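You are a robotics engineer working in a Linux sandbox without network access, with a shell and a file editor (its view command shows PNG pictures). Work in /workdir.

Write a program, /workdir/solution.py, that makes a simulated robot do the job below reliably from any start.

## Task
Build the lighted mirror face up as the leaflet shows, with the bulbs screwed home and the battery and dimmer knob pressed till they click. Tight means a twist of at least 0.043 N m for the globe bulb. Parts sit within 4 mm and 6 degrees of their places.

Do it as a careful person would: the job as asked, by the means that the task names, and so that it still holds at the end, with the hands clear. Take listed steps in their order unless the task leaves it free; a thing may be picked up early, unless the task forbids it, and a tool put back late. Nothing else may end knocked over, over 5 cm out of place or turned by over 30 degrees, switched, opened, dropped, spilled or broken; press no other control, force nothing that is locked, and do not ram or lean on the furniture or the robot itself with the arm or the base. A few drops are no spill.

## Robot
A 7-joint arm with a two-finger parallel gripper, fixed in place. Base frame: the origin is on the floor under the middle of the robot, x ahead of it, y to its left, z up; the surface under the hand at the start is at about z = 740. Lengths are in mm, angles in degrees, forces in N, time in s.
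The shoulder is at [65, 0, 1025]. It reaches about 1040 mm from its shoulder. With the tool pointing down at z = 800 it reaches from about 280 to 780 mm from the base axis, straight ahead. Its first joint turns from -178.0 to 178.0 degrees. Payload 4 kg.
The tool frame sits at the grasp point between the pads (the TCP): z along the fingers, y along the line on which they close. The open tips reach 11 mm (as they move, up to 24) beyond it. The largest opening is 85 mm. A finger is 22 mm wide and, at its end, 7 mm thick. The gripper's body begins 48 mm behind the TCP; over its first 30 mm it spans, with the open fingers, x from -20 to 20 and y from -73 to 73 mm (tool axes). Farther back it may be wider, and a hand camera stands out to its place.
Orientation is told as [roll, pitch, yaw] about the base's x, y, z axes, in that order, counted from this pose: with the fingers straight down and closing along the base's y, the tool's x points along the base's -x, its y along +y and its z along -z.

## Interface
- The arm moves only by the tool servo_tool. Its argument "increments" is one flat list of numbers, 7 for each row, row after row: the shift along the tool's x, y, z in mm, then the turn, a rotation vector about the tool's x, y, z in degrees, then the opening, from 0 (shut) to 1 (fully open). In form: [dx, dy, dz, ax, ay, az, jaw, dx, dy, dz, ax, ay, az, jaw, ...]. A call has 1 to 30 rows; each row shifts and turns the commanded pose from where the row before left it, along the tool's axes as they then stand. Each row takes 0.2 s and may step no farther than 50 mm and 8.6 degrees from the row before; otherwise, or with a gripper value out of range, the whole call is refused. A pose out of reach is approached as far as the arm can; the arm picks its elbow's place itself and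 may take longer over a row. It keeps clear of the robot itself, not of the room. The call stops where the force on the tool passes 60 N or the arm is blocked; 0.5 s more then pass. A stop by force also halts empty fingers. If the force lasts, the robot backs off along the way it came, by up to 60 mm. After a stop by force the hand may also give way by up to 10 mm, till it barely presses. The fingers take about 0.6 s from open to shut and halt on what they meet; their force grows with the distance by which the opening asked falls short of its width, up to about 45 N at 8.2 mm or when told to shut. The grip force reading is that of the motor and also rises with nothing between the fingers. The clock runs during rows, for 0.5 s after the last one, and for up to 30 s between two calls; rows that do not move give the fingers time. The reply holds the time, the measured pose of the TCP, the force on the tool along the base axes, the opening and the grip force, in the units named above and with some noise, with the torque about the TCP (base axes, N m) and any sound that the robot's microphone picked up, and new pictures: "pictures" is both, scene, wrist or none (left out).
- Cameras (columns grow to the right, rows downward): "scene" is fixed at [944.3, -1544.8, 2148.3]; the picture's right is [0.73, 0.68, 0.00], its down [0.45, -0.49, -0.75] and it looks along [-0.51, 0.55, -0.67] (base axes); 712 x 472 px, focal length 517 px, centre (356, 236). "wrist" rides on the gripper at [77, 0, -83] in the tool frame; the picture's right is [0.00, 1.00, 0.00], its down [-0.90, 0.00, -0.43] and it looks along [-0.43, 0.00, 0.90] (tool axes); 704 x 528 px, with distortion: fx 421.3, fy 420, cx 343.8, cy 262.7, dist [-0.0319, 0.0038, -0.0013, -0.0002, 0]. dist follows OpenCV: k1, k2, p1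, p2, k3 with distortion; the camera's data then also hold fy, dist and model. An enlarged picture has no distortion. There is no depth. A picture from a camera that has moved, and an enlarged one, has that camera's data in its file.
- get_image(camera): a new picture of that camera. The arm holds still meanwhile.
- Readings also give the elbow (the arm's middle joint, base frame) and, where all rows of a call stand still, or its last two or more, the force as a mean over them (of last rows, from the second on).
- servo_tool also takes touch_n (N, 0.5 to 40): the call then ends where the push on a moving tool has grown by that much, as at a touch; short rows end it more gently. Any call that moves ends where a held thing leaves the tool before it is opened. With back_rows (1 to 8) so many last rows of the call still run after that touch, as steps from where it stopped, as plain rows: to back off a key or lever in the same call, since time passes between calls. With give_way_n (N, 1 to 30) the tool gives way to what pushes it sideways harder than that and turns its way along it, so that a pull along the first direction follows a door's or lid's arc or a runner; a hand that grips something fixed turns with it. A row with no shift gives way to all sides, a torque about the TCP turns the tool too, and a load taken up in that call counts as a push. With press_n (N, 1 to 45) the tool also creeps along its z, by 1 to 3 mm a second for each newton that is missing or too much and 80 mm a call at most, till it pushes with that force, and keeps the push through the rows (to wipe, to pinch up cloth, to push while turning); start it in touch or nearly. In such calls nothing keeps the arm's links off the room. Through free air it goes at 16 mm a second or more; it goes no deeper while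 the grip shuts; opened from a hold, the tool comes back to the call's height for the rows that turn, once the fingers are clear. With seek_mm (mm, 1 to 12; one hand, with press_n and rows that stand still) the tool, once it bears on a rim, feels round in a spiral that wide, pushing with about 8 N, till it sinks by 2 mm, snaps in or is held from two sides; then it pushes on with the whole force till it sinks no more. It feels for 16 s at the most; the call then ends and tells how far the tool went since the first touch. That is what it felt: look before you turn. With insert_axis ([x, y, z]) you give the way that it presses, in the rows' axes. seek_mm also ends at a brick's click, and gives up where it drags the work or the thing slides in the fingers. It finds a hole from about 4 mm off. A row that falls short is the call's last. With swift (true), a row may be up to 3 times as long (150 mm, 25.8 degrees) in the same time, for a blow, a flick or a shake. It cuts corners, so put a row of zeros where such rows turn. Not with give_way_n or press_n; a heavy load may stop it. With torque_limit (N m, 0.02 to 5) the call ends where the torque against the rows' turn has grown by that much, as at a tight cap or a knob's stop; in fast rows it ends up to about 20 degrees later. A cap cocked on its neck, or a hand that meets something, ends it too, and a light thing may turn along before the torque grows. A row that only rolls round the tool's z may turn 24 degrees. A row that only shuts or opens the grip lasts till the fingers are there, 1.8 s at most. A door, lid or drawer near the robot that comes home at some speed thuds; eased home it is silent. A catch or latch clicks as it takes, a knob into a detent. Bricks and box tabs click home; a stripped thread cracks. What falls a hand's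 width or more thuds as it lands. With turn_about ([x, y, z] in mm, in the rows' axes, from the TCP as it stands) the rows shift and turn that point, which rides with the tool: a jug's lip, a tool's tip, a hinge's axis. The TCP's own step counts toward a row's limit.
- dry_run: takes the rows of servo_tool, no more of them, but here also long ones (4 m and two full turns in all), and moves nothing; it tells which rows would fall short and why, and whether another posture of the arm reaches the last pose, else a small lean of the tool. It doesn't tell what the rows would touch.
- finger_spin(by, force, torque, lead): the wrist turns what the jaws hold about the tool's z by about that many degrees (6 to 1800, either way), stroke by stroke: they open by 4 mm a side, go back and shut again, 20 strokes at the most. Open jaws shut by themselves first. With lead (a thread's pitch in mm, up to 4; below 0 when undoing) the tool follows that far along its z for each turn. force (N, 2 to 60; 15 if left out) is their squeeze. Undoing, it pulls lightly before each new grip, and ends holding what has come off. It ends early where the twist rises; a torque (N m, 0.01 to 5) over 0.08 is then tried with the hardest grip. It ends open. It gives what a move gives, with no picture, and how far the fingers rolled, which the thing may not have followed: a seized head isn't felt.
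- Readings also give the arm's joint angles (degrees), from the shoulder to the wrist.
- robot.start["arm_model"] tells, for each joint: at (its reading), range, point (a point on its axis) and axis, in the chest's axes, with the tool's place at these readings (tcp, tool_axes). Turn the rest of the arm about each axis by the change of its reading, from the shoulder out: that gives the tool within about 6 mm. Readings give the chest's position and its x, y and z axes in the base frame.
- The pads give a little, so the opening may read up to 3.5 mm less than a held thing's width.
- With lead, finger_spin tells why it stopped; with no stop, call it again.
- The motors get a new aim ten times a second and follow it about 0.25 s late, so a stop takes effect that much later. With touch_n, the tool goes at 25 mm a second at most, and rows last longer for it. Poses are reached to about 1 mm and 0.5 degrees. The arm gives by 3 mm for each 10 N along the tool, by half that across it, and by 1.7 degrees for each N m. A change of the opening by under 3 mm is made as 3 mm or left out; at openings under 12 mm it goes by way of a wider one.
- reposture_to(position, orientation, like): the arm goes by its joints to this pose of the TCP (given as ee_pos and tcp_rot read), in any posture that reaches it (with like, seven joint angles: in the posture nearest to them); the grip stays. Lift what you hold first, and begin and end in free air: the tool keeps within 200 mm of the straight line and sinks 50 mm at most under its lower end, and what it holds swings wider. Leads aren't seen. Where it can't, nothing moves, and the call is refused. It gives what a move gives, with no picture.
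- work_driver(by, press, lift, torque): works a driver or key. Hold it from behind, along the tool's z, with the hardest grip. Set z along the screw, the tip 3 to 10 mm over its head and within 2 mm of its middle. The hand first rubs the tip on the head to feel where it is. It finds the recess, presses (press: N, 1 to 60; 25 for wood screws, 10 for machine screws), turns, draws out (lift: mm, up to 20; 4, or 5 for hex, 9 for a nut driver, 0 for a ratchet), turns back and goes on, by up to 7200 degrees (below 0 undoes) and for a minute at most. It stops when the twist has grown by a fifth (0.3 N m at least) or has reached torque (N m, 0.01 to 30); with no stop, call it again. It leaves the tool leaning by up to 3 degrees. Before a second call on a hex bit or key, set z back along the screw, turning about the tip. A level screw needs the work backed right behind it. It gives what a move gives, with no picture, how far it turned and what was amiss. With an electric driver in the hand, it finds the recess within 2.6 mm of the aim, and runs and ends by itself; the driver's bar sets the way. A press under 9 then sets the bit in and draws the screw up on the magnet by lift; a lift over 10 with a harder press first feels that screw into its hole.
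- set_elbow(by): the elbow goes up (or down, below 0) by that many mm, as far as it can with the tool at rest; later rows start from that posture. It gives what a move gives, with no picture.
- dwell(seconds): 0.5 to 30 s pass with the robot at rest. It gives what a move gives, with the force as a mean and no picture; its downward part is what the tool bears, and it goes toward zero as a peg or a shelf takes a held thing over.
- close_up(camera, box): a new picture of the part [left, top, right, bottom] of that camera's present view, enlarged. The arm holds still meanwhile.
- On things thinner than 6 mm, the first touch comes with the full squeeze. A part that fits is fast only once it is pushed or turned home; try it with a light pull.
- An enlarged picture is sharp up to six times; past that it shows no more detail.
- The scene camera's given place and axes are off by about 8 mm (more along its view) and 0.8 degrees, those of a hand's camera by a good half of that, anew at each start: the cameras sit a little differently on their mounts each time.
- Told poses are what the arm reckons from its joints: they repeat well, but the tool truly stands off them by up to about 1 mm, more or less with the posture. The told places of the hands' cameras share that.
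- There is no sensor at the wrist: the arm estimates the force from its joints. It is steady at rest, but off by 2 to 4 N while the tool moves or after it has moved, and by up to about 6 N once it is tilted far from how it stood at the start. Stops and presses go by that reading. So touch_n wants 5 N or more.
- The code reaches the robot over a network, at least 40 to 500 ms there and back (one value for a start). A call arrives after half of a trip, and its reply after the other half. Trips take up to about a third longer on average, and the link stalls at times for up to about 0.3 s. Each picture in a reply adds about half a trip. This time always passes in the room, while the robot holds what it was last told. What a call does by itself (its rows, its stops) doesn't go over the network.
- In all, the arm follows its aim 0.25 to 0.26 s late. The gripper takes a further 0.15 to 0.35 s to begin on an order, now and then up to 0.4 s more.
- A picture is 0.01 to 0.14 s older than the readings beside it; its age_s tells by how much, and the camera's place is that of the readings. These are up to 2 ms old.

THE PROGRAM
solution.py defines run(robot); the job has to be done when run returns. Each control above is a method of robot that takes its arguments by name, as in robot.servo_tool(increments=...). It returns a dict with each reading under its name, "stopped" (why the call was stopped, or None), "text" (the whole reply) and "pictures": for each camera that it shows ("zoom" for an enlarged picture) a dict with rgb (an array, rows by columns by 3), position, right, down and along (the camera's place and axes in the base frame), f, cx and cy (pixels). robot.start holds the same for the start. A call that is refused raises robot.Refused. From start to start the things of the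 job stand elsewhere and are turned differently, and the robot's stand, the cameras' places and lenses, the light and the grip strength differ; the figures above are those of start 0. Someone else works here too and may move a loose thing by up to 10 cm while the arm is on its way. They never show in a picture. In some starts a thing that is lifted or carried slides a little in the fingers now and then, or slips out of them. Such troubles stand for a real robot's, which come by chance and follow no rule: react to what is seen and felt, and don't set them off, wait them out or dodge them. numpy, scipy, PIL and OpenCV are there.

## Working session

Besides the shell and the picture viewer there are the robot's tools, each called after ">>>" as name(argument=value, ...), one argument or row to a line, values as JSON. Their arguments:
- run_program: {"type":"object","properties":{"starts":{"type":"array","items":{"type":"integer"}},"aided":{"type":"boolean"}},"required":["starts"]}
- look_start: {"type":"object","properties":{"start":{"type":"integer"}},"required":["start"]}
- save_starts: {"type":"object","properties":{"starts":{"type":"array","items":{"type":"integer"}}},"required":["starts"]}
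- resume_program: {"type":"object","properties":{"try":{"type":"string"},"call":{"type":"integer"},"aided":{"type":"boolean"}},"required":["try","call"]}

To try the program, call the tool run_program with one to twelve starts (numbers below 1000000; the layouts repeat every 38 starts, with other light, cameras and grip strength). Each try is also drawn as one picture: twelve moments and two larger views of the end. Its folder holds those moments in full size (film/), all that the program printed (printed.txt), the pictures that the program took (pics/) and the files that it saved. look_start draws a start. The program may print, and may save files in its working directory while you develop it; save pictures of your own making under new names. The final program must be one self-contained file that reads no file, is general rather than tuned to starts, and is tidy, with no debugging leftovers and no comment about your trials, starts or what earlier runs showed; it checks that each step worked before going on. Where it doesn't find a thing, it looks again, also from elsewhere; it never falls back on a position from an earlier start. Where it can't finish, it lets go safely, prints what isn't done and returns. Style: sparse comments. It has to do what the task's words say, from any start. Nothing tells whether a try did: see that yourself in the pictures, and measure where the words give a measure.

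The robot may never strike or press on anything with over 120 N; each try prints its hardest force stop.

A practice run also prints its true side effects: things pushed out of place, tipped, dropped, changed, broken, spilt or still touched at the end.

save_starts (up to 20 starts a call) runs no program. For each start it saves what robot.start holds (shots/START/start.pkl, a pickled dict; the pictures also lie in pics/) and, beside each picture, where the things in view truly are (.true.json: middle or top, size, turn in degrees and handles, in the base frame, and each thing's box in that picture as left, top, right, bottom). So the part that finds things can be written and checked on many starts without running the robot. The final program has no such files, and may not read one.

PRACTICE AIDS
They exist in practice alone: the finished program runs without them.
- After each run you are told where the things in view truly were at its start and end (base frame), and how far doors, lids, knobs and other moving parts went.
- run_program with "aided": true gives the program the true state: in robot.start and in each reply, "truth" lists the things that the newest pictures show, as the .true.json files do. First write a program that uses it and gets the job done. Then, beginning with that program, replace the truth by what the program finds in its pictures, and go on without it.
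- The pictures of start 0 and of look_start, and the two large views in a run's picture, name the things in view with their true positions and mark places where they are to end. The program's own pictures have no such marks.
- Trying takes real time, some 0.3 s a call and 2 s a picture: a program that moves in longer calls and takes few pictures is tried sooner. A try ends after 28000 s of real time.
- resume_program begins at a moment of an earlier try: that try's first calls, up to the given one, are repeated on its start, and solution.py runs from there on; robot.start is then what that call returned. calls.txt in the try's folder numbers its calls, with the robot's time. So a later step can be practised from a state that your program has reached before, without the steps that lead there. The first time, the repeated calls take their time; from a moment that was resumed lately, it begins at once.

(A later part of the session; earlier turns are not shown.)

>>> run_program(
  starts=[50,51,52,53,54,55,56,57,58,59,61,62],
  aided=true,
)

```text
start 50: the program ran to its end; ended at 37 s after 36 calls; force stops 0; side effects: none; picture: runs/028_start50/film.png
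truly, at the start (base frame, mm): mirror housing middle [365.0, 436.0, 777.0], turned -45.0 degrees; mirror pane middle [139.0, 626.0, 771.0], turned -45.0 degrees; trim ring middle [200.0, 329.0, 751.0], turned 134.0 degrees; trim ring middle [448.0, 197.0, 753.0], turned 46.0 degrees; trim ring middle [425.0, 135.0, 753.0], turned -34.0 degrees; trim ring middle [646.0, 158.0, 753.0], turned 164.0 degrees; trim ring middle [548.0, 87.0, 753.0], turned 64.0 degrees; trim ring middle [473.0, 100.0, 753.0], turned -54.0 degrees; battery pack middle [331.0, 222.0, 754.0], turned 146.0 degrees; globe bulb middle [496.0, 305.0, 775.0], turned -45.0 degrees; globe bulb middle [545.0, 255.0, 775.0], turned -45.0 degrees; globe bulb middle [595.0, 206.0, 775.0], turned -45.0 degrees; globe bulb middle [545.0, 354.0, 775.0], turned -45.0 degrees; globe bulb middle [517.0, 172.0, 762.0], turned -49.0 degrees; globe bulb middle [579.0, 149.0, 762.0], turned 35.0 degrees; project board middle [340.0, 411.0, 755.0], turned -45.0 degrees
truly, at the end (base frame, mm): mirror housing middle [365.0, 436.0, 777.0], turned -45.0 degrees; mirror pane middle [139.0, 626.0, 771.0], turned -45.0 degrees; trim ring middle [200.0, 329.0, 751.0], turned 134.0 degrees; trim ring middle [448.0, 197.0, 753.0], turned 46.0 degrees; trim ring middle [425.0, 135.0, 753.0], turned -34.0 degrees; trim ring middle [646.0, 158.0, 753.0], turned 164.0 degrees; trim ring middle [548.0, 87.0, 753.0], turned 64.0 degrees; trim ring middle [473.0, 100.0, 753.0], turned -54.0 degrees; battery pack middle [331.0, 222.0, 754.0], turned 146.0 degrees; globe bulb middle [496.0, 305.0, 775.0], turned -45.0 degrees; globe bulb middle [545.0, 255.0, 775.0], turned -45.0 degrees; globe bulb middle [595.0, 206.0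, 775.0], turned -45.0 degrees; globe bulb middle [545.0, 354.0, 775.0], turned -45.0 degrees; globe bulb middle [517.0, 172.0, 762.0], turned -49.0 degrees; globe bulb middle [579.0, 149.0, 762.0], turned 35.0 degrees; mirror leaflet middle [548.0, 592.0, 873.0], turned -47.0 degrees
None [0, 0, 0, 0] 36.8

start 51: the program ran to its end; ended at 41 s after 36 calls; force stops 0; side effects: none; picture: runs/028_start51/film.png
truly, at the start (base frame, mm): mirror housing middle [506.0, 506.0, 777.0], turned -45.0 degrees; mirror pane middle [280.0, 697.0, 771.0], turned -45.0 degrees; trim ring middle [588.0, 326.0, 753.0], turned -45.0 degrees; trim ring middle [651.0, 280.0, 753.0], turned 87.0 degrees; trim ring middle [684.0, 230.0, 753.0], turned -45.0 degrees; trim ring middle [322.0, 409.0, 750.0], turned -83.0 degrees; trim ring middle [573.0, 198.0, 753.0], turned 72.0 degrees; trim ring middle [636.0, 182.0, 753.0], turned -45.0 degrees; battery pack middle [465.0, 336.0, 754.0], turned -95.0 degrees; globe bulb middle [637.0, 375.0, 775.0], turned -45.0 degrees; globe bulb middle [538.0, 264.0, 762.0], turned 168.0 degrees; globe bulb middle [719.0, 172.0, 762.0], turned -42.0 degrees; globe bulb middle [841.0, 240.0, 761.0], turned -67.0 degrees; globe bulb middle [736.0, 375.0, 775.0], turned -45.0 degrees; globe bulb middle [902.0, 378.0, 756.0], turned 122.0 degrees; black dimmer knob middle [258.0, 473.0, 748.0], turned 85.0 degrees
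truly, at the end (base frame, mm): mirror housing middle [506.0, 506.0, 777.0], turned -45.0 degrees; mirror pane middle [280.0, 697.0, 771.0], turned -45.0 degrees; trim ring middle [588.0, 326.0, 753.0], turned -45.0 degrees; trim ring middle [651.0, 280.0, 753.0], turned 87.0 degrees; trim ring middle [684.0, 230.0, 753.0], turned -45.0 degrees; trim ring middle [322.0, 409.0, 750.0], turned -83.0 degrees; trim ring middle [573.0, 198.0, 753.0], turned 72.0 degrees; trim ring middle [636.0, 182.0, 753.0], turned -45.0 degrees; battery pack middle [465.0, 336.0, 754.0], turned -95.0 degrees; globe bulb middle [637.0, 375.0, 775.0], turned -45.0 degrees; globe bulb middle [538.0, 264.0, 762.0], turned 168.0 degrees; globe bulb middle [719.0, 172.0, 762.0], turned -42.0 degrees; globe bulb middle [841.0, 240.0, 761.0], turned -67.0 degrees; globe bulb middle [736.0, 375.0, 775.0], turned -45.0 degrees; globe bulb middle [902.0, 378.0, 756.0], turned 122.0 degrees; project board middle [482.0, 482.0, 755.0], turned -45.0 degrees
None [0, 0, 0, 0] 40.2

start 52: the program ran to its end; ended at 35 s after 36 calls; force stops 0; side effects: none; picture: runs/028_start52/film.png
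truly, at the start (base frame, mm): mirror housing middle [365.0, 515.0, 777.0], turned -45.0 degrees; mirror pane middle [139.0, 708.0, 771.0], turned -45.0 degrees; trim ring middle [343.0, 357.0, 753.0], turned 49.0 degrees; trim ring middle [515.0, 270.0, 753.0], turned 103.0 degrees; trim ring middle [551.0, 171.0, 753.0], turned 19.0 degrees; trim ring middle [381.0, 299.0, 753.0], turned -140.0 degrees; trim ring middle [465.0, 180.0, 753.0], turned 112.0 degrees; trim ring middle [699.0, 317.0, 753.0], turned 52.0 degrees; battery pack middle [248.0, 413.0, 754.0], turned -144.0 degrees; globe bulb middle [495.0, 384.0, 775.0], turned -45.0 degrees; globe bulb middle [544.0, 334.0, 775.0], turned -45.0 degrees; globe bulb middle [614.0, 246.0, 762.0], turned 28.0 degrees; globe bulb middle [666.0, 432.0, 756.0], turned 1.0 degrees; globe bulb middle [594.0, 383.0, 775.0], turned -45.0 degrees; globe bulb middle [435.0, 254.0, 762.0], turned -104.0 degrees
truly, at the end (base frame, mm): mirror housing middle [365.0, 515.0, 777.0], turned -45.0 degrees; mirror pane middle [139.0, 708.0, 771.0], turned -45.0 degrees; trim ring middle [343.0, 357.0, 753.0], turned 49.0 degrees; trim ring middle [515.0, 270.0, 753.0], turned 103.0 degrees; trim ring middle [551.0, 171.0, 753.0], turned 19.0 degrees; trim ring middle [381.0, 299.0, 753.0], turned -140.0 degrees; trim ring middle [465.0, 180.0, 753.0], turned 112.0 degrees; trim ring middle [699.0, 317.0, 753.0], turned 52.0 degrees; battery pack middle [248.0, 413.0, 754.0], turned -144.0 degrees; globe bulb middle [495.0, 384.0, 775.0], turned -45.0 degrees; globe bulb middle [544.0, 334.0, 775.0], turned -45.0 degrees; globe bulb middle [614.0, 246.0, 762.0], turned 28.0 degrees; globe bulb middle [666.0, 432.0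, 756.0], turned 1.0 degrees; globe bulb middle [594.0, 383.0, 775.0], turned -45.0 degrees; globe bulb middle [435.0, 254.0, 762.0], turned -104.0 degrees; project board middle [340.0, 491.0, 755.0], turned -45.0 degrees
None [0, 0, 0, 0] 35.2

start 53: the program ran to its end; ended at 38 s after 36 calls; force stops 0; side effects: none; picture: runs/028_start53/film.png
truly, at the start (base frame, mm): mirror housing middle [259.0, 542.0, 777.0], turned -45.0 degrees; mirror pane middle [33.0, 733.0, 771.0], turned -45.0 degrees; trim ring middle [494.0, 211.0, 753.0], turned 0.0 degrees; trim ring middle [388.0, 313.0, 753.0], turned -45.0 degrees; trim ring middle [421.0, 233.0, 753.0], turned -71.0 degrees; trim ring middle [210.0, 305.0, 747.0], turned -151.0 degrees; trim ring middle [325.0, 246.0, 753.0], turned -30.0 degrees; trim ring middle [369.0, 188.0, 753.0], turned -154.0 degrees; battery pack middle [243.0, 363.0, 754.0], turned -53.0 degrees; globe bulb middle [390.0, 411.0, 775.0], turned -45.0 degrees; globe bulb middle [439.0, 361.0, 775.0], turned -45.0 degrees; globe bulb middle [568.0, 302.0, 762.0], turned -103.0 degrees; globe bulb middle [463.0, 490.0, 762.0], turned 140.0 degrees; globe bulb middle [549.0, 457.0, 756.0], turned 28.0 degrees; globe bulb middle [538.0, 361.0, 775.0], turned -45.0 degrees; black dimmer knob middle [137.0, 478.0, 754.0], turned 53.0 degrees
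truly, at the end (base frame, mm): mirror housing middle [259.0, 542.0, 777.0], turned -45.0 degrees; mirror pane middle [33.0, 733.0, 771.0], turned -45.0 degrees; trim ring middle [494.0, 211.0, 753.0], turned 0.0 degrees; trim ring middle [388.0, 313.0, 753.0], turned -45.0 degrees; trim ring middle [421.0, 233.0, 753.0], turned -71.0 degrees; trim ring middle [210.0, 305.0, 747.0], turned -151.0 degrees; trim ring middle [325.0, 246.0, 753.0], turned -30.0 degrees; trim ring middle [369.0, 188.0, 753.0], turned -154.0 degrees; battery pack middle [243.0, 363.0, 754.0], turned -53.0 degrees; globe bulb middle [390.0, 411.0, 775.0], turned -45.0 degrees; globe bulb middle [439.0, 361.0, 775.0], turned -45.0 degrees; globe bulb middle [568.0, 302.0, 762.0], turned -103.0 degrees; globe bulb middle [463.0, 490.0, 762.0], turned 140.0 degrees; globe bulb middle [549.0, 457.0, 756.0], turned 28.0 degrees; globe bulb middle [538.0, 361.0, 775.0], turned -45.0 degrees; black dimmer knob middle [137.0, 478.0, 754.0], turned 53.0 degrees
None [0, 0, 0, 0] 37.6

start 54: the program ran to its end; ended at 82 s after 51 calls; force stops 0; side effects: none; picture: runs/028_start54/film.png
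truly, at the start (base frame, mm): mirror housing middle [330.0, 612.0, 777.0], turned -45.0 degrees; mirror pane middle [103.0, 803.0, 771.0], turned -45.0 degrees; trim ring middle [395.0, 413.0, 753.0], turned -179.0 degrees; trim ring middle [459.0, 384.0, 753.0], turned -45.0 degrees; trim ring middle [507.0, 336.0, 753.0], turned -45.0 degrees; trim ring middle [326.0, 398.0, 753.0], turned -119.0 degrees; trim ring middle [356.0, 351.0, 753.0], turned 51.0 degrees; trim ring middle [488.0, 238.0, 753.0], turned 177.0 degrees; battery pack middle [243.0, 483.0, 754.0], turned -45.0 degrees; globe bulb middle [423.0, 436.0, 762.0], turned -116.0 degrees; globe bulb middle [510.0, 432.0, 775.0], turned -45.0 degrees; globe bulb middle [589.0, 340.0, 762.0], turned -124.0 degrees; globe bulb middle [510.0, 531.0, 775.0], turned -45.0 degrees; globe bulb middle [614.0, 579.0, 756.0], turned -55.0 degrees; globe bulb middle [656.0, 444.0, 761.0], turned 82.0 degrees; black dimmer knob middle [168.0, 519.0, 754.0], turned -16.0 degrees
truly, at the end (base frame, mm): mirror housing middle [330.0, 612.0, 777.0], turned -45.0 degrees; mirror pane middle [103.0, 803.0, 771.0], turned -45.0 degrees; trim ring middle [395.0, 413.0, 753.0], turned -179.0 degrees; trim ring middle [459.0, 384.0, 753.0], turned -45.0 degrees; trim ring middle [507.0, 336.0, 753.0], turned -45.0 degrees; trim ring middle [326.0, 398.0, 753.0], turned -119.0 degrees; trim ring middle [356.0, 351.0, 753.0], turned 51.0 degrees; trim ring middle [488.0, 238.0, 753.0], turned 177.0 degrees; battery pack middle [243.0, 483.0, 754.0], turned -45.0 degrees; globe bulb middle [423.0, 436.0, 762.0], turned -116.0 degrees; globe bulb middle [510.0, 432.0, 775.0], turned -45.0 degrees; globe bulb middle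 [589.0, 340.0, 762.0], turned -124.0 degrees; globe bulb middle [510.0, 531.0, 775.0], turned -45.0 degrees; globe bulb middle [614.0, 579.0, 756.0], turned -55.0 degrees; globe bulb middle [656.0, 444.0, 761.0], turned 82.0 degrees; black dimmer knob middle [168.0, 519.0, 754.0], turned -16.0 degrees
None [0, 0, 0, 0] 81.8

start 55: the program ran to its end; ended at 34 s after 36 calls; force stops 0; side effects: none; picture: runs/028_start55/film.png
truly, at the start (base frame, mm): mirror housing middle [353.0, 427.0, 777.0], turned -45.0 degrees; mirror pane middle [128.0, 620.0, 771.0], turned -45.0 degrees; trim ring middle [273.0, 278.0, 753.0], turned 0.0 degrees; trim ring middle [516.0, 181.0, 753.0], turned 46.0 degrees; trim ring middle [561.0, 133.0, 753.0], turned 85.0 degrees; trim ring middle [357.0, 219.0, 753.0], turned -159.0 degrees; trim ring middle [428.0, 137.0, 753.0], turned 153.0 degrees; trim ring middle [475.0, 77.0, 753.0], turned -147.0 degrees; battery pack middle [191.0, 378.0, 754.0], turned -96.0 degrees; globe bulb middle [483.0, 296.0, 775.0], turned -45.0 degrees; globe bulb middle [532.0, 246.0, 775.0], turned -45.0 degrees; globe bulb middle [581.0, 196.0, 775.0], turned -45.0 degrees; globe bulb middle [689.0, 173.0, 762.0], turned -15.0 degrees; globe bulb middle [611.0, 371.0, 756.0], turned 7.0 degrees; globe bulb middle [668.0, 265.0, 762.0], turned -70.0 degrees; black dimmer knob middle [92.0, 444.0, 754.0], turned 144.0 degrees
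truly, at the end (base frame, mm): mirror housing middle [353.0, 427.0, 777.0], turned -45.0 degrees; mirror pane middle [128.0, 620.0, 771.0], turned -45.0 degrees; trim ring middle [273.0, 278.0, 753.0], turned 0.0 degrees; trim ring middle [516.0, 181.0, 753.0], turned 46.0 degrees; trim ring middle [561.0, 133.0, 753.0], turned 85.0 degrees; trim ring middle [357.0, 219.0, 753.0], turned -159.0 degrees; trim ring middle [428.0, 137.0, 753.0], turned 153.0 degrees; trim ring middle [475.0, 77.0, 753.0], turned -147.0 degrees; battery pack middle [191.0, 378.0, 754.0], turned -96.0 degrees; globe bulb middle [483.0, 296.0, 775.0], turned -45.0 degrees; globe bulb middle [532.0, 246.0, 775.0], turned -45.0 degrees; globe bulb middle [581.0, 196.0, 775.0], turned -45.0 degrees; globe bulb middle [689.0, 173.0, 762.0], turned -15.0 degrees; globe bulb middle [611.0, 371.0, 756.0], turned 7.0 degrees; globe bulb middle [668.0, 265.0, 762.0], turned -70.0 degrees; black dimmer knob middle [92.0, 444.0, 754.0], turned 144.0 degrees
None [0, 0, 0, 0] 33.8

start 56: the program ran to its end; ended at 34 s after 36 calls; force stops 0; side effects: none; picture: runs/028_start56/film.png
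truly, at the start (base frame, mm): mirror housing middle [471.0, 471.0, 777.0], turned -45.0 degrees; mirror pane middle [245.0, 662.0, 771.0], turned -45.0 degrees; trim ring middle [403.0, 256.0, 750.0], turned 107.0 degrees; trim ring middle [617.0, 235.0, 753.0], turned -39.0 degrees; trim ring middle [530.0, 231.0, 753.0], turned 142.0 degrees; trim ring middle [541.0, 114.0, 750.0], turned 7.0 degrees; trim ring middle [673.0, 150.0, 753.0], turned 129.0 degrees; trim ring middle [617.0, 98.0, 753.0], turned 140.0 degrees; battery pack middle [384.0, 342.0, 754.0], turned -45.0 degrees; globe bulb middle [602.0, 340.0, 775.0], turned -45.0 degrees; globe bulb middle [651.0, 291.0, 775.0], turned -45.0 degrees; globe bulb middle [723.0, 205.0, 766.0], turned 3.0 degrees; globe bulb middle [793.0, 260.0, 762.0], turned 150.0 degrees; globe bulb middle [701.0, 340.0, 775.0], turned -45.0 degrees; globe bulb middle [750.0, 291.0, 775.0], turned -45.0 degrees; black dimmer knob middle [287.0, 462.0, 754.0], turned -133.0 degrees
truly, at the end (base frame, mm): mirror housing middle [471.0, 471.0, 777.0], turned -45.0 degrees; mirror pane middle [245.0, 662.0, 771.0], turned -45.0 degrees; trim ring middle [403.0, 256.0, 750.0], turned 107.0 degrees; trim ring middle [617.0, 235.0, 753.0], turned -39.0 degrees; trim ring middle [530.0, 231.0, 753.0], turned 142.0 degrees; trim ring middle [541.0, 114.0, 750.0], turned 7.0 degrees; trim ring middle [673.0, 150.0, 753.0], turned 129.0 degrees; trim ring middle [617.0, 98.0, 753.0], turned 140.0 degrees; battery pack middle [384.0, 342.0, 754.0], turned -45.0 degrees; globe bulb middle [602.0, 340.0, 775.0], turned -45.0 degrees; globe bulb middle [651.0, 291.0, 775.0], turned -45.0 degrees; globe bulb middle [723.0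, 205.0, 766.0], turned 3.0 degrees; globe bulb middle [793.0, 260.0, 762.0], turned 150.0 degrees; globe bulb middle [701.0, 340.0, 775.0], turned -45.0 degrees; globe bulb middle [750.0, 291.0, 775.0], turned -45.0 degrees; black dimmer knob middle [287.0, 462.0, 754.0], turned -133.0 degrees
None [0, 0, 0, 0] 34.2

start 57: the program ran to its end; ended at 38 s after 36 calls; force stops 0; side effects: none; picture: runs/028_start57/film.png
truly, at the start (base frame, mm): mirror housing middle [436.0, 436.0, 777.0], turned -45.0 degrees; mirror pane middle [209.0, 626.0, 771.0], turned -45.0 degrees; trim ring middle [656.0, 96.0, 753.0], turned 59.0 degrees; trim ring middle [565.0, 207.0, 753.0], turned -45.0 degrees; trim ring middle [613.0, 159.0, 753.0], turned -45.0 degrees; trim ring middle [371.0, 221.0, 750.0], turned -176.0 degrees; trim ring middle [505.0, 164.0, 753.0], turned -165.0 degrees; trim ring middle [552.0, 95.0, 753.0], turned 53.0 degrees; battery pack middle [310.0, 327.0, 754.0], turned -58.0 degrees; globe bulb middle [510.0, 253.0, 762.0], turned -49.0 degrees; globe bulb middle [616.0, 255.0, 775.0], turned -45.0 degrees; globe bulb middle [665.0, 206.0, 775.0], turned -45.0 degrees; globe bulb middle [763.0, 310.0, 757.0], turned 46.0 degrees; globe bulb middle [665.0, 305.0, 775.0], turned -45.0 degrees; globe bulb middle [715.0, 255.0, 775.0], turned -45.0 degrees; project board middle [411.0, 411.0, 755.0], turned -45.0 degrees
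truly, at the end (base frame, mm): mirror housing middle [436.0, 436.0, 777.0], turned -45.0 degrees; mirror pane middle [209.0, 626.0, 771.0], turned -45.0 degrees; trim ring middle [656.0, 96.0, 753.0], turned 59.0 degrees; trim ring middle [565.0, 207.0, 753.0], turned -45.0 degrees; trim ring middle [613.0, 159.0, 753.0], turned -45.0 degrees; trim ring middle [371.0, 221.0, 750.0], turned -176.0 degrees; trim ring middle [505.0, 164.0, 753.0], turned -165.0 degrees; trim ring middle [552.0, 95.0, 753.0], turned 53.0 degrees; battery pack middle [310.0, 327.0, 754.0], turned -58.0 degrees; globe bulb middle [510.0, 253.0, 762.0], turned -49.0 degrees; globe bulb middle [616.0, 255.0, 775.0], turned -45.0 degrees; globe bulb middle [665.0, 206.0, 775.0], turned -45.0 degrees; globe bulb middle [763.0, 310.0, 757.0], turned 46.0 degrees; globe bulb middle [665.0, 305.0, 775.0], turned -45.0 degrees; globe bulb middle [715.0, 255.0, 775.0], turned -45.0 degrees; project board middle [411.0, 411.0, 755.0], turned -45.0 degrees
None [0, 0, 0, 0] 37.2

start 58: the program ran to its end; ended at 38 s after 36 calls; force stops 0; side effects: none; picture: runs/028_start58/film.png
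truly, at the start (base frame, mm): mirror housing middle [330.0, 400.0, 777.0], turned -45.0 degrees; mirror pane middle [103.0, 591.0, 771.0], turned -45.0 degrees; trim ring middle [205.0, 291.0, 753.0], turned -32.0 degrees; trim ring middle [465.0, 182.0, 753.0], turned 20.0 degrees; trim ring middle [507.0, 124.0, 753.0], turned -45.0 degrees; trim ring middle [385.0, 221.0, 753.0], turned -6.0 degrees; trim ring middle [387.0, 105.0, 753.0], turned -161.0 degrees; trim ring middle [501.0, 51.0, 753.0], turned -58.0 degrees; battery pack middle [275.0, 186.0, 754.0], turned 30.0 degrees; globe bulb middle [576.0, 85.0, 762.0], turned -73.0 degrees; globe bulb middle [510.0, 220.0, 775.0], turned -45.0 degrees; globe bulb middle [559.0, 170.0, 775.0], turned -45.0 degrees; globe bulb middle [530.0, 395.0, 756.0], turned 36.0 degrees; globe bulb middle [559.0, 269.0, 775.0], turned -45.0 degrees; globe bulb middle [660.0, 309.0, 756.0], turned -61.0 degrees; project board middle [305.0, 375.0, 755.0], turned -45.0 degrees
truly, at the end (base frame, mm): mirror housing middle [330.0, 400.0, 777.0], turned -45.0 degrees; mirror pane middle [103.0, 591.0, 771.0], turned -45.0 degrees; trim ring middle [205.0, 291.0, 753.0], turned -32.0 degrees; trim ring middle [465.0, 182.0, 753.0], turned 20.0 degrees; trim ring middle [507.0, 124.0, 753.0], turned -45.0 degrees; trim ring middle [385.0, 221.0, 753.0], turned -6.0 degrees; trim ring middle [387.0, 105.0, 753.0], turned -161.0 degrees; trim ring middle [501.0, 51.0, 753.0], turned -58.0 degrees; battery pack middle [275.0, 186.0, 754.0], turned 30.0 degrees; globe bulb middle [576.0, 85.0, 762.0], turned -73.0 degrees; globe bulb middle [510.0, 220.0, 775.0], turned -45.0 degrees; globe bulb middle [559.0, 170.0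, 775.0], turned -45.0 degrees; globe bulb middle [530.0, 395.0, 756.0], turned 36.0 degrees; globe bulb middle [559.0, 269.0, 775.0], turned -45.0 degrees; globe bulb middle [660.0, 309.0, 756.0], turned -61.0 degrees; mirror leaflet middle [529.0, 550.0, 873.0], turned -45.0 degrees
None [0, 0, 0, 0] 37.5

start 59: the program ran to its end; ended at 73 s after 57 calls; force stops 0; side effects: none; picture: runs/028_start59/film.png
truly, at the start (base frame, mm): mirror housing middle [330.0, 612.0, 777.0], turned -45.0 degrees; mirror pane middle [103.0, 803.0, 771.0], turned -45.0 degrees; trim ring middle [308.0, 435.0, 753.0], turned 19.0 degrees; trim ring middle [459.0, 384.0, 753.0], turned -45.0 degrees; trim ring middle [530.0, 301.0, 753.0], turned 15.0 degrees; trim ring middle [290.0, 366.0, 750.0], turned 105.0 degrees; trim ring middle [382.0, 318.0, 753.0], turned -24.0 degrees; trim ring middle [456.0, 262.0, 753.0], turned -63.0 degrees; battery pack middle [192.0, 506.0, 754.0], turned 18.0 degrees; globe bulb middle [516.0, 233.0, 762.0], turned 36.0 degrees; globe bulb middle [510.0, 432.0, 775.0], turned -45.0 degrees; globe bulb middle [559.0, 383.0, 775.0], turned -45.0 degrees; globe bulb middle [656.0, 349.0, 762.0], turned 30.0 degrees; globe bulb middle [559.0, 482.0, 775.0], turned -45.0 degrees; globe bulb middle [609.0, 529.0, 756.0], turned -168.0 degrees; black dimmer knob middle [86.0, 582.0, 751.0], turned -107.0 degrees
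truly, at the end (base frame, mm): mirror housing middle [330.0, 612.0, 777.0], turned -45.0 degrees; mirror pane middle [103.0, 803.0, 771.0], turned -45.0 degrees; trim ring middle [308.0, 435.0, 753.0], turned 19.0 degrees; trim ring middle [459.0, 384.0, 753.0], turned -45.0 degrees; trim ring middle [530.0, 301.0, 753.0], turned 15.0 degrees; trim ring middle [290.0, 366.0, 750.0], turned 105.0 degrees; trim ring middle [382.0, 318.0, 753.0], turned -24.0 degrees; trim ring middle [456.0, 262.0, 753.0], turned -63.0 degrees; battery pack middle [192.0, 506.0, 754.0], turned 18.0 degrees; globe bulb middle [516.0, 233.0, 762.0], turned 36.0 degrees; globe bulb middle [510.0, 432.0, 775.0], turned -45.0 degrees; globe bulb middle [559.0, 383.0, 775.0], turned -45.0 degrees; globe bulb middle [656.0, 349.0, 762.0], turned 30.0 degrees; globe bulb middle [559.0, 482.0, 775.0], turned -45.0 degrees; globe bulb middle [609.0, 529.0, 756.0], turned -168.0 degrees; black dimmer knob middle [86.0, 582.0, 751.0], turned -107.0 degrees
None [0, 0, 0, 0] 72.4

start 61: the program ran to its end; ended at 40 s after 36 calls; force stops 0; side effects: none; picture: runs/028_start61/film.png
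truly, at the start (base frame, mm): mirror housing middle [471.0, 471.0, 777.0], turned -45.0 degrees; mirror pane middle [245.0, 662.0, 771.0], turned -45.0 degrees; trim ring middle [552.0, 291.0, 753.0], turned -45.0 degrees; trim ring middle [600.0, 243.0, 753.0], turned -45.0 degrees; trim ring middle [648.0, 194.0, 753.0], turned -45.0 degrees; trim ring middle [477.0, 218.0, 753.0], turned 117.0 degrees; trim ring middle [730.0, 192.0, 753.0], turned -42.0 degrees; trim ring middle [605.0, 97.0, 753.0], turned -76.0 degrees; battery pack middle [433.0, 298.0, 754.0], turned 124.0 degrees; globe bulb middle [526.0, 106.0, 755.0], turned -143.0 degrees; globe bulb middle [651.0, 291.0, 775.0], turned -45.0 degrees; globe bulb middle [691.0, 144.0, 762.0], turned -63.0 degrees; globe bulb middle [816.0, 245.0, 762.0], turned 2.0 degrees; globe bulb middle [701.0, 340.0, 775.0], turned -45.0 degrees; globe bulb middle [750.0, 291.0, 775.0], turned -45.0 degrees; black dimmer knob middle [238.0, 467.0, 754.0], turned 45.0 degrees
truly, at the end (base frame, mm): mirror housing middle [471.0, 471.0, 777.0], turned -45.0 degrees; mirror pane middle [245.0, 662.0, 771.0], turned -45.0 degrees; trim ring middle [552.0, 291.0, 753.0], turned -45.0 degrees; trim ring middle [600.0, 243.0, 753.0], turned -45.0 degrees; trim ring middle [648.0, 194.0, 753.0], turned -45.0 degrees; trim ring middle [477.0, 218.0, 753.0], turned 117.0 degrees; trim ring middle [730.0, 192.0, 753.0], turned -42.0 degrees; trim ring middle [605.0, 97.0, 753.0], turned -76.0 degrees; battery pack middle [433.0, 298.0, 754.0], turned 124.0 degrees; globe bulb middle [526.0, 106.0, 755.0], turned -143.0 degrees; globe bulb middle [651.0, 291.0, 775.0], turned -45.0 degrees; globe bulb middle [691.0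, 144.0, 762.0], turned -63.0 degrees; globe bulb middle [816.0, 245.0, 762.0], turned 2.0 degrees; globe bulb middle [701.0, 340.0, 775.0], turned -45.0 degrees; globe bulb middle [750.0, 291.0, 775.0], turned -45.0 degrees; black dimmer knob middle [238.0, 467.0, 754.0], turned 45.0 degrees
None [0, 0, 0, 0] 39.9

start 62: the program ran to its end; ended at 37 s after 36 calls; force stops 0; side effects: none; picture: runs/028_start62/film.png
truly, at the start (base frame, mm): mirror housing middle [388.0, 630.0, 777.0], turned -46.0 degrees; mirror pane middle [164.0, 823.0, 771.0], turned -46.0 degrees; trim ring middle [690.0, 351.0, 753.0], turned -72.0 degrees; trim ring middle [488.0, 416.0, 753.0], turned 148.0 degrees; trim ring middle [537.0, 338.0, 753.0], turned 54.0 degrees; trim ring middle [328.0, 457.0, 753.0], turned 170.0 degrees; trim ring middle [466.0, 352.0, 753.0], turned -46.0 degrees; trim ring middle [532.0, 255.0, 753.0], turned -168.0 degrees; battery pack middle [272.0, 526.0, 754.0], turned 74.0 degrees; globe bulb middle [465.0, 485.0, 762.0], turned 99.0 degrees; globe bulb middle [566.0, 447.0, 775.0], turned -46.0 degrees; globe bulb middle [615.0, 397.0, 775.0], turned -46.0 degrees; globe bulb middle [749.0, 570.0, 756.0], turned -69.0 degrees; globe bulb middle [616.0, 496.0, 775.0], turned -46.0 degrees; globe bulb middle [611.0, 326.0, 762.0], turned 27.0 degrees; black dimmer knob middle [180.0, 597.0, 754.0], turned -87.0 degrees
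truly, at the end (base frame, mm): mirror housing middle [388.0, 630.0, 777.0], turned -46.0 degrees; mirror pane middle [164.0, 823.0, 771.0], turned -46.0 degrees; trim ring middle [690.0, 351.0, 753.0], turned -72.0 degrees; trim ring middle [488.0, 416.0, 753.0], turned 148.0 degrees; trim ring middle [537.0, 338.0, 753.0], turned 54.0 degrees; trim ring middle [328.0, 457.0, 753.0], turned 170.0 degrees; trim ring middle [466.0, 352.0, 753.0], turned -46.0 degrees; trim ring middle [532.0, 255.0, 753.0], turned -168.0 degrees; battery pack middle [272.0, 526.0, 754.0], turned 74.0 degrees; globe bulb middle [465.0, 485.0, 762.0], turned 99.0 degrees; globe bulb middle [566.0, 447.0, 775.0], turned -46.0 degrees; globe bulb middle [615.0, 397.0, 775.0], turned -46.0 degrees; globe bulb middle [749.0, 570.0, 756.0], turned -69.0 degrees; globe bulb middle [616.0, 496.0, 775.0], turned -46.0 degrees; globe bulb middle [611.0, 326.0, 762.0], turned 27.0 degrees; project board middle [363.0, 605.0, 755.0], turned -46.0 degrees
None [0, 0, 0, 0] 37.2
```

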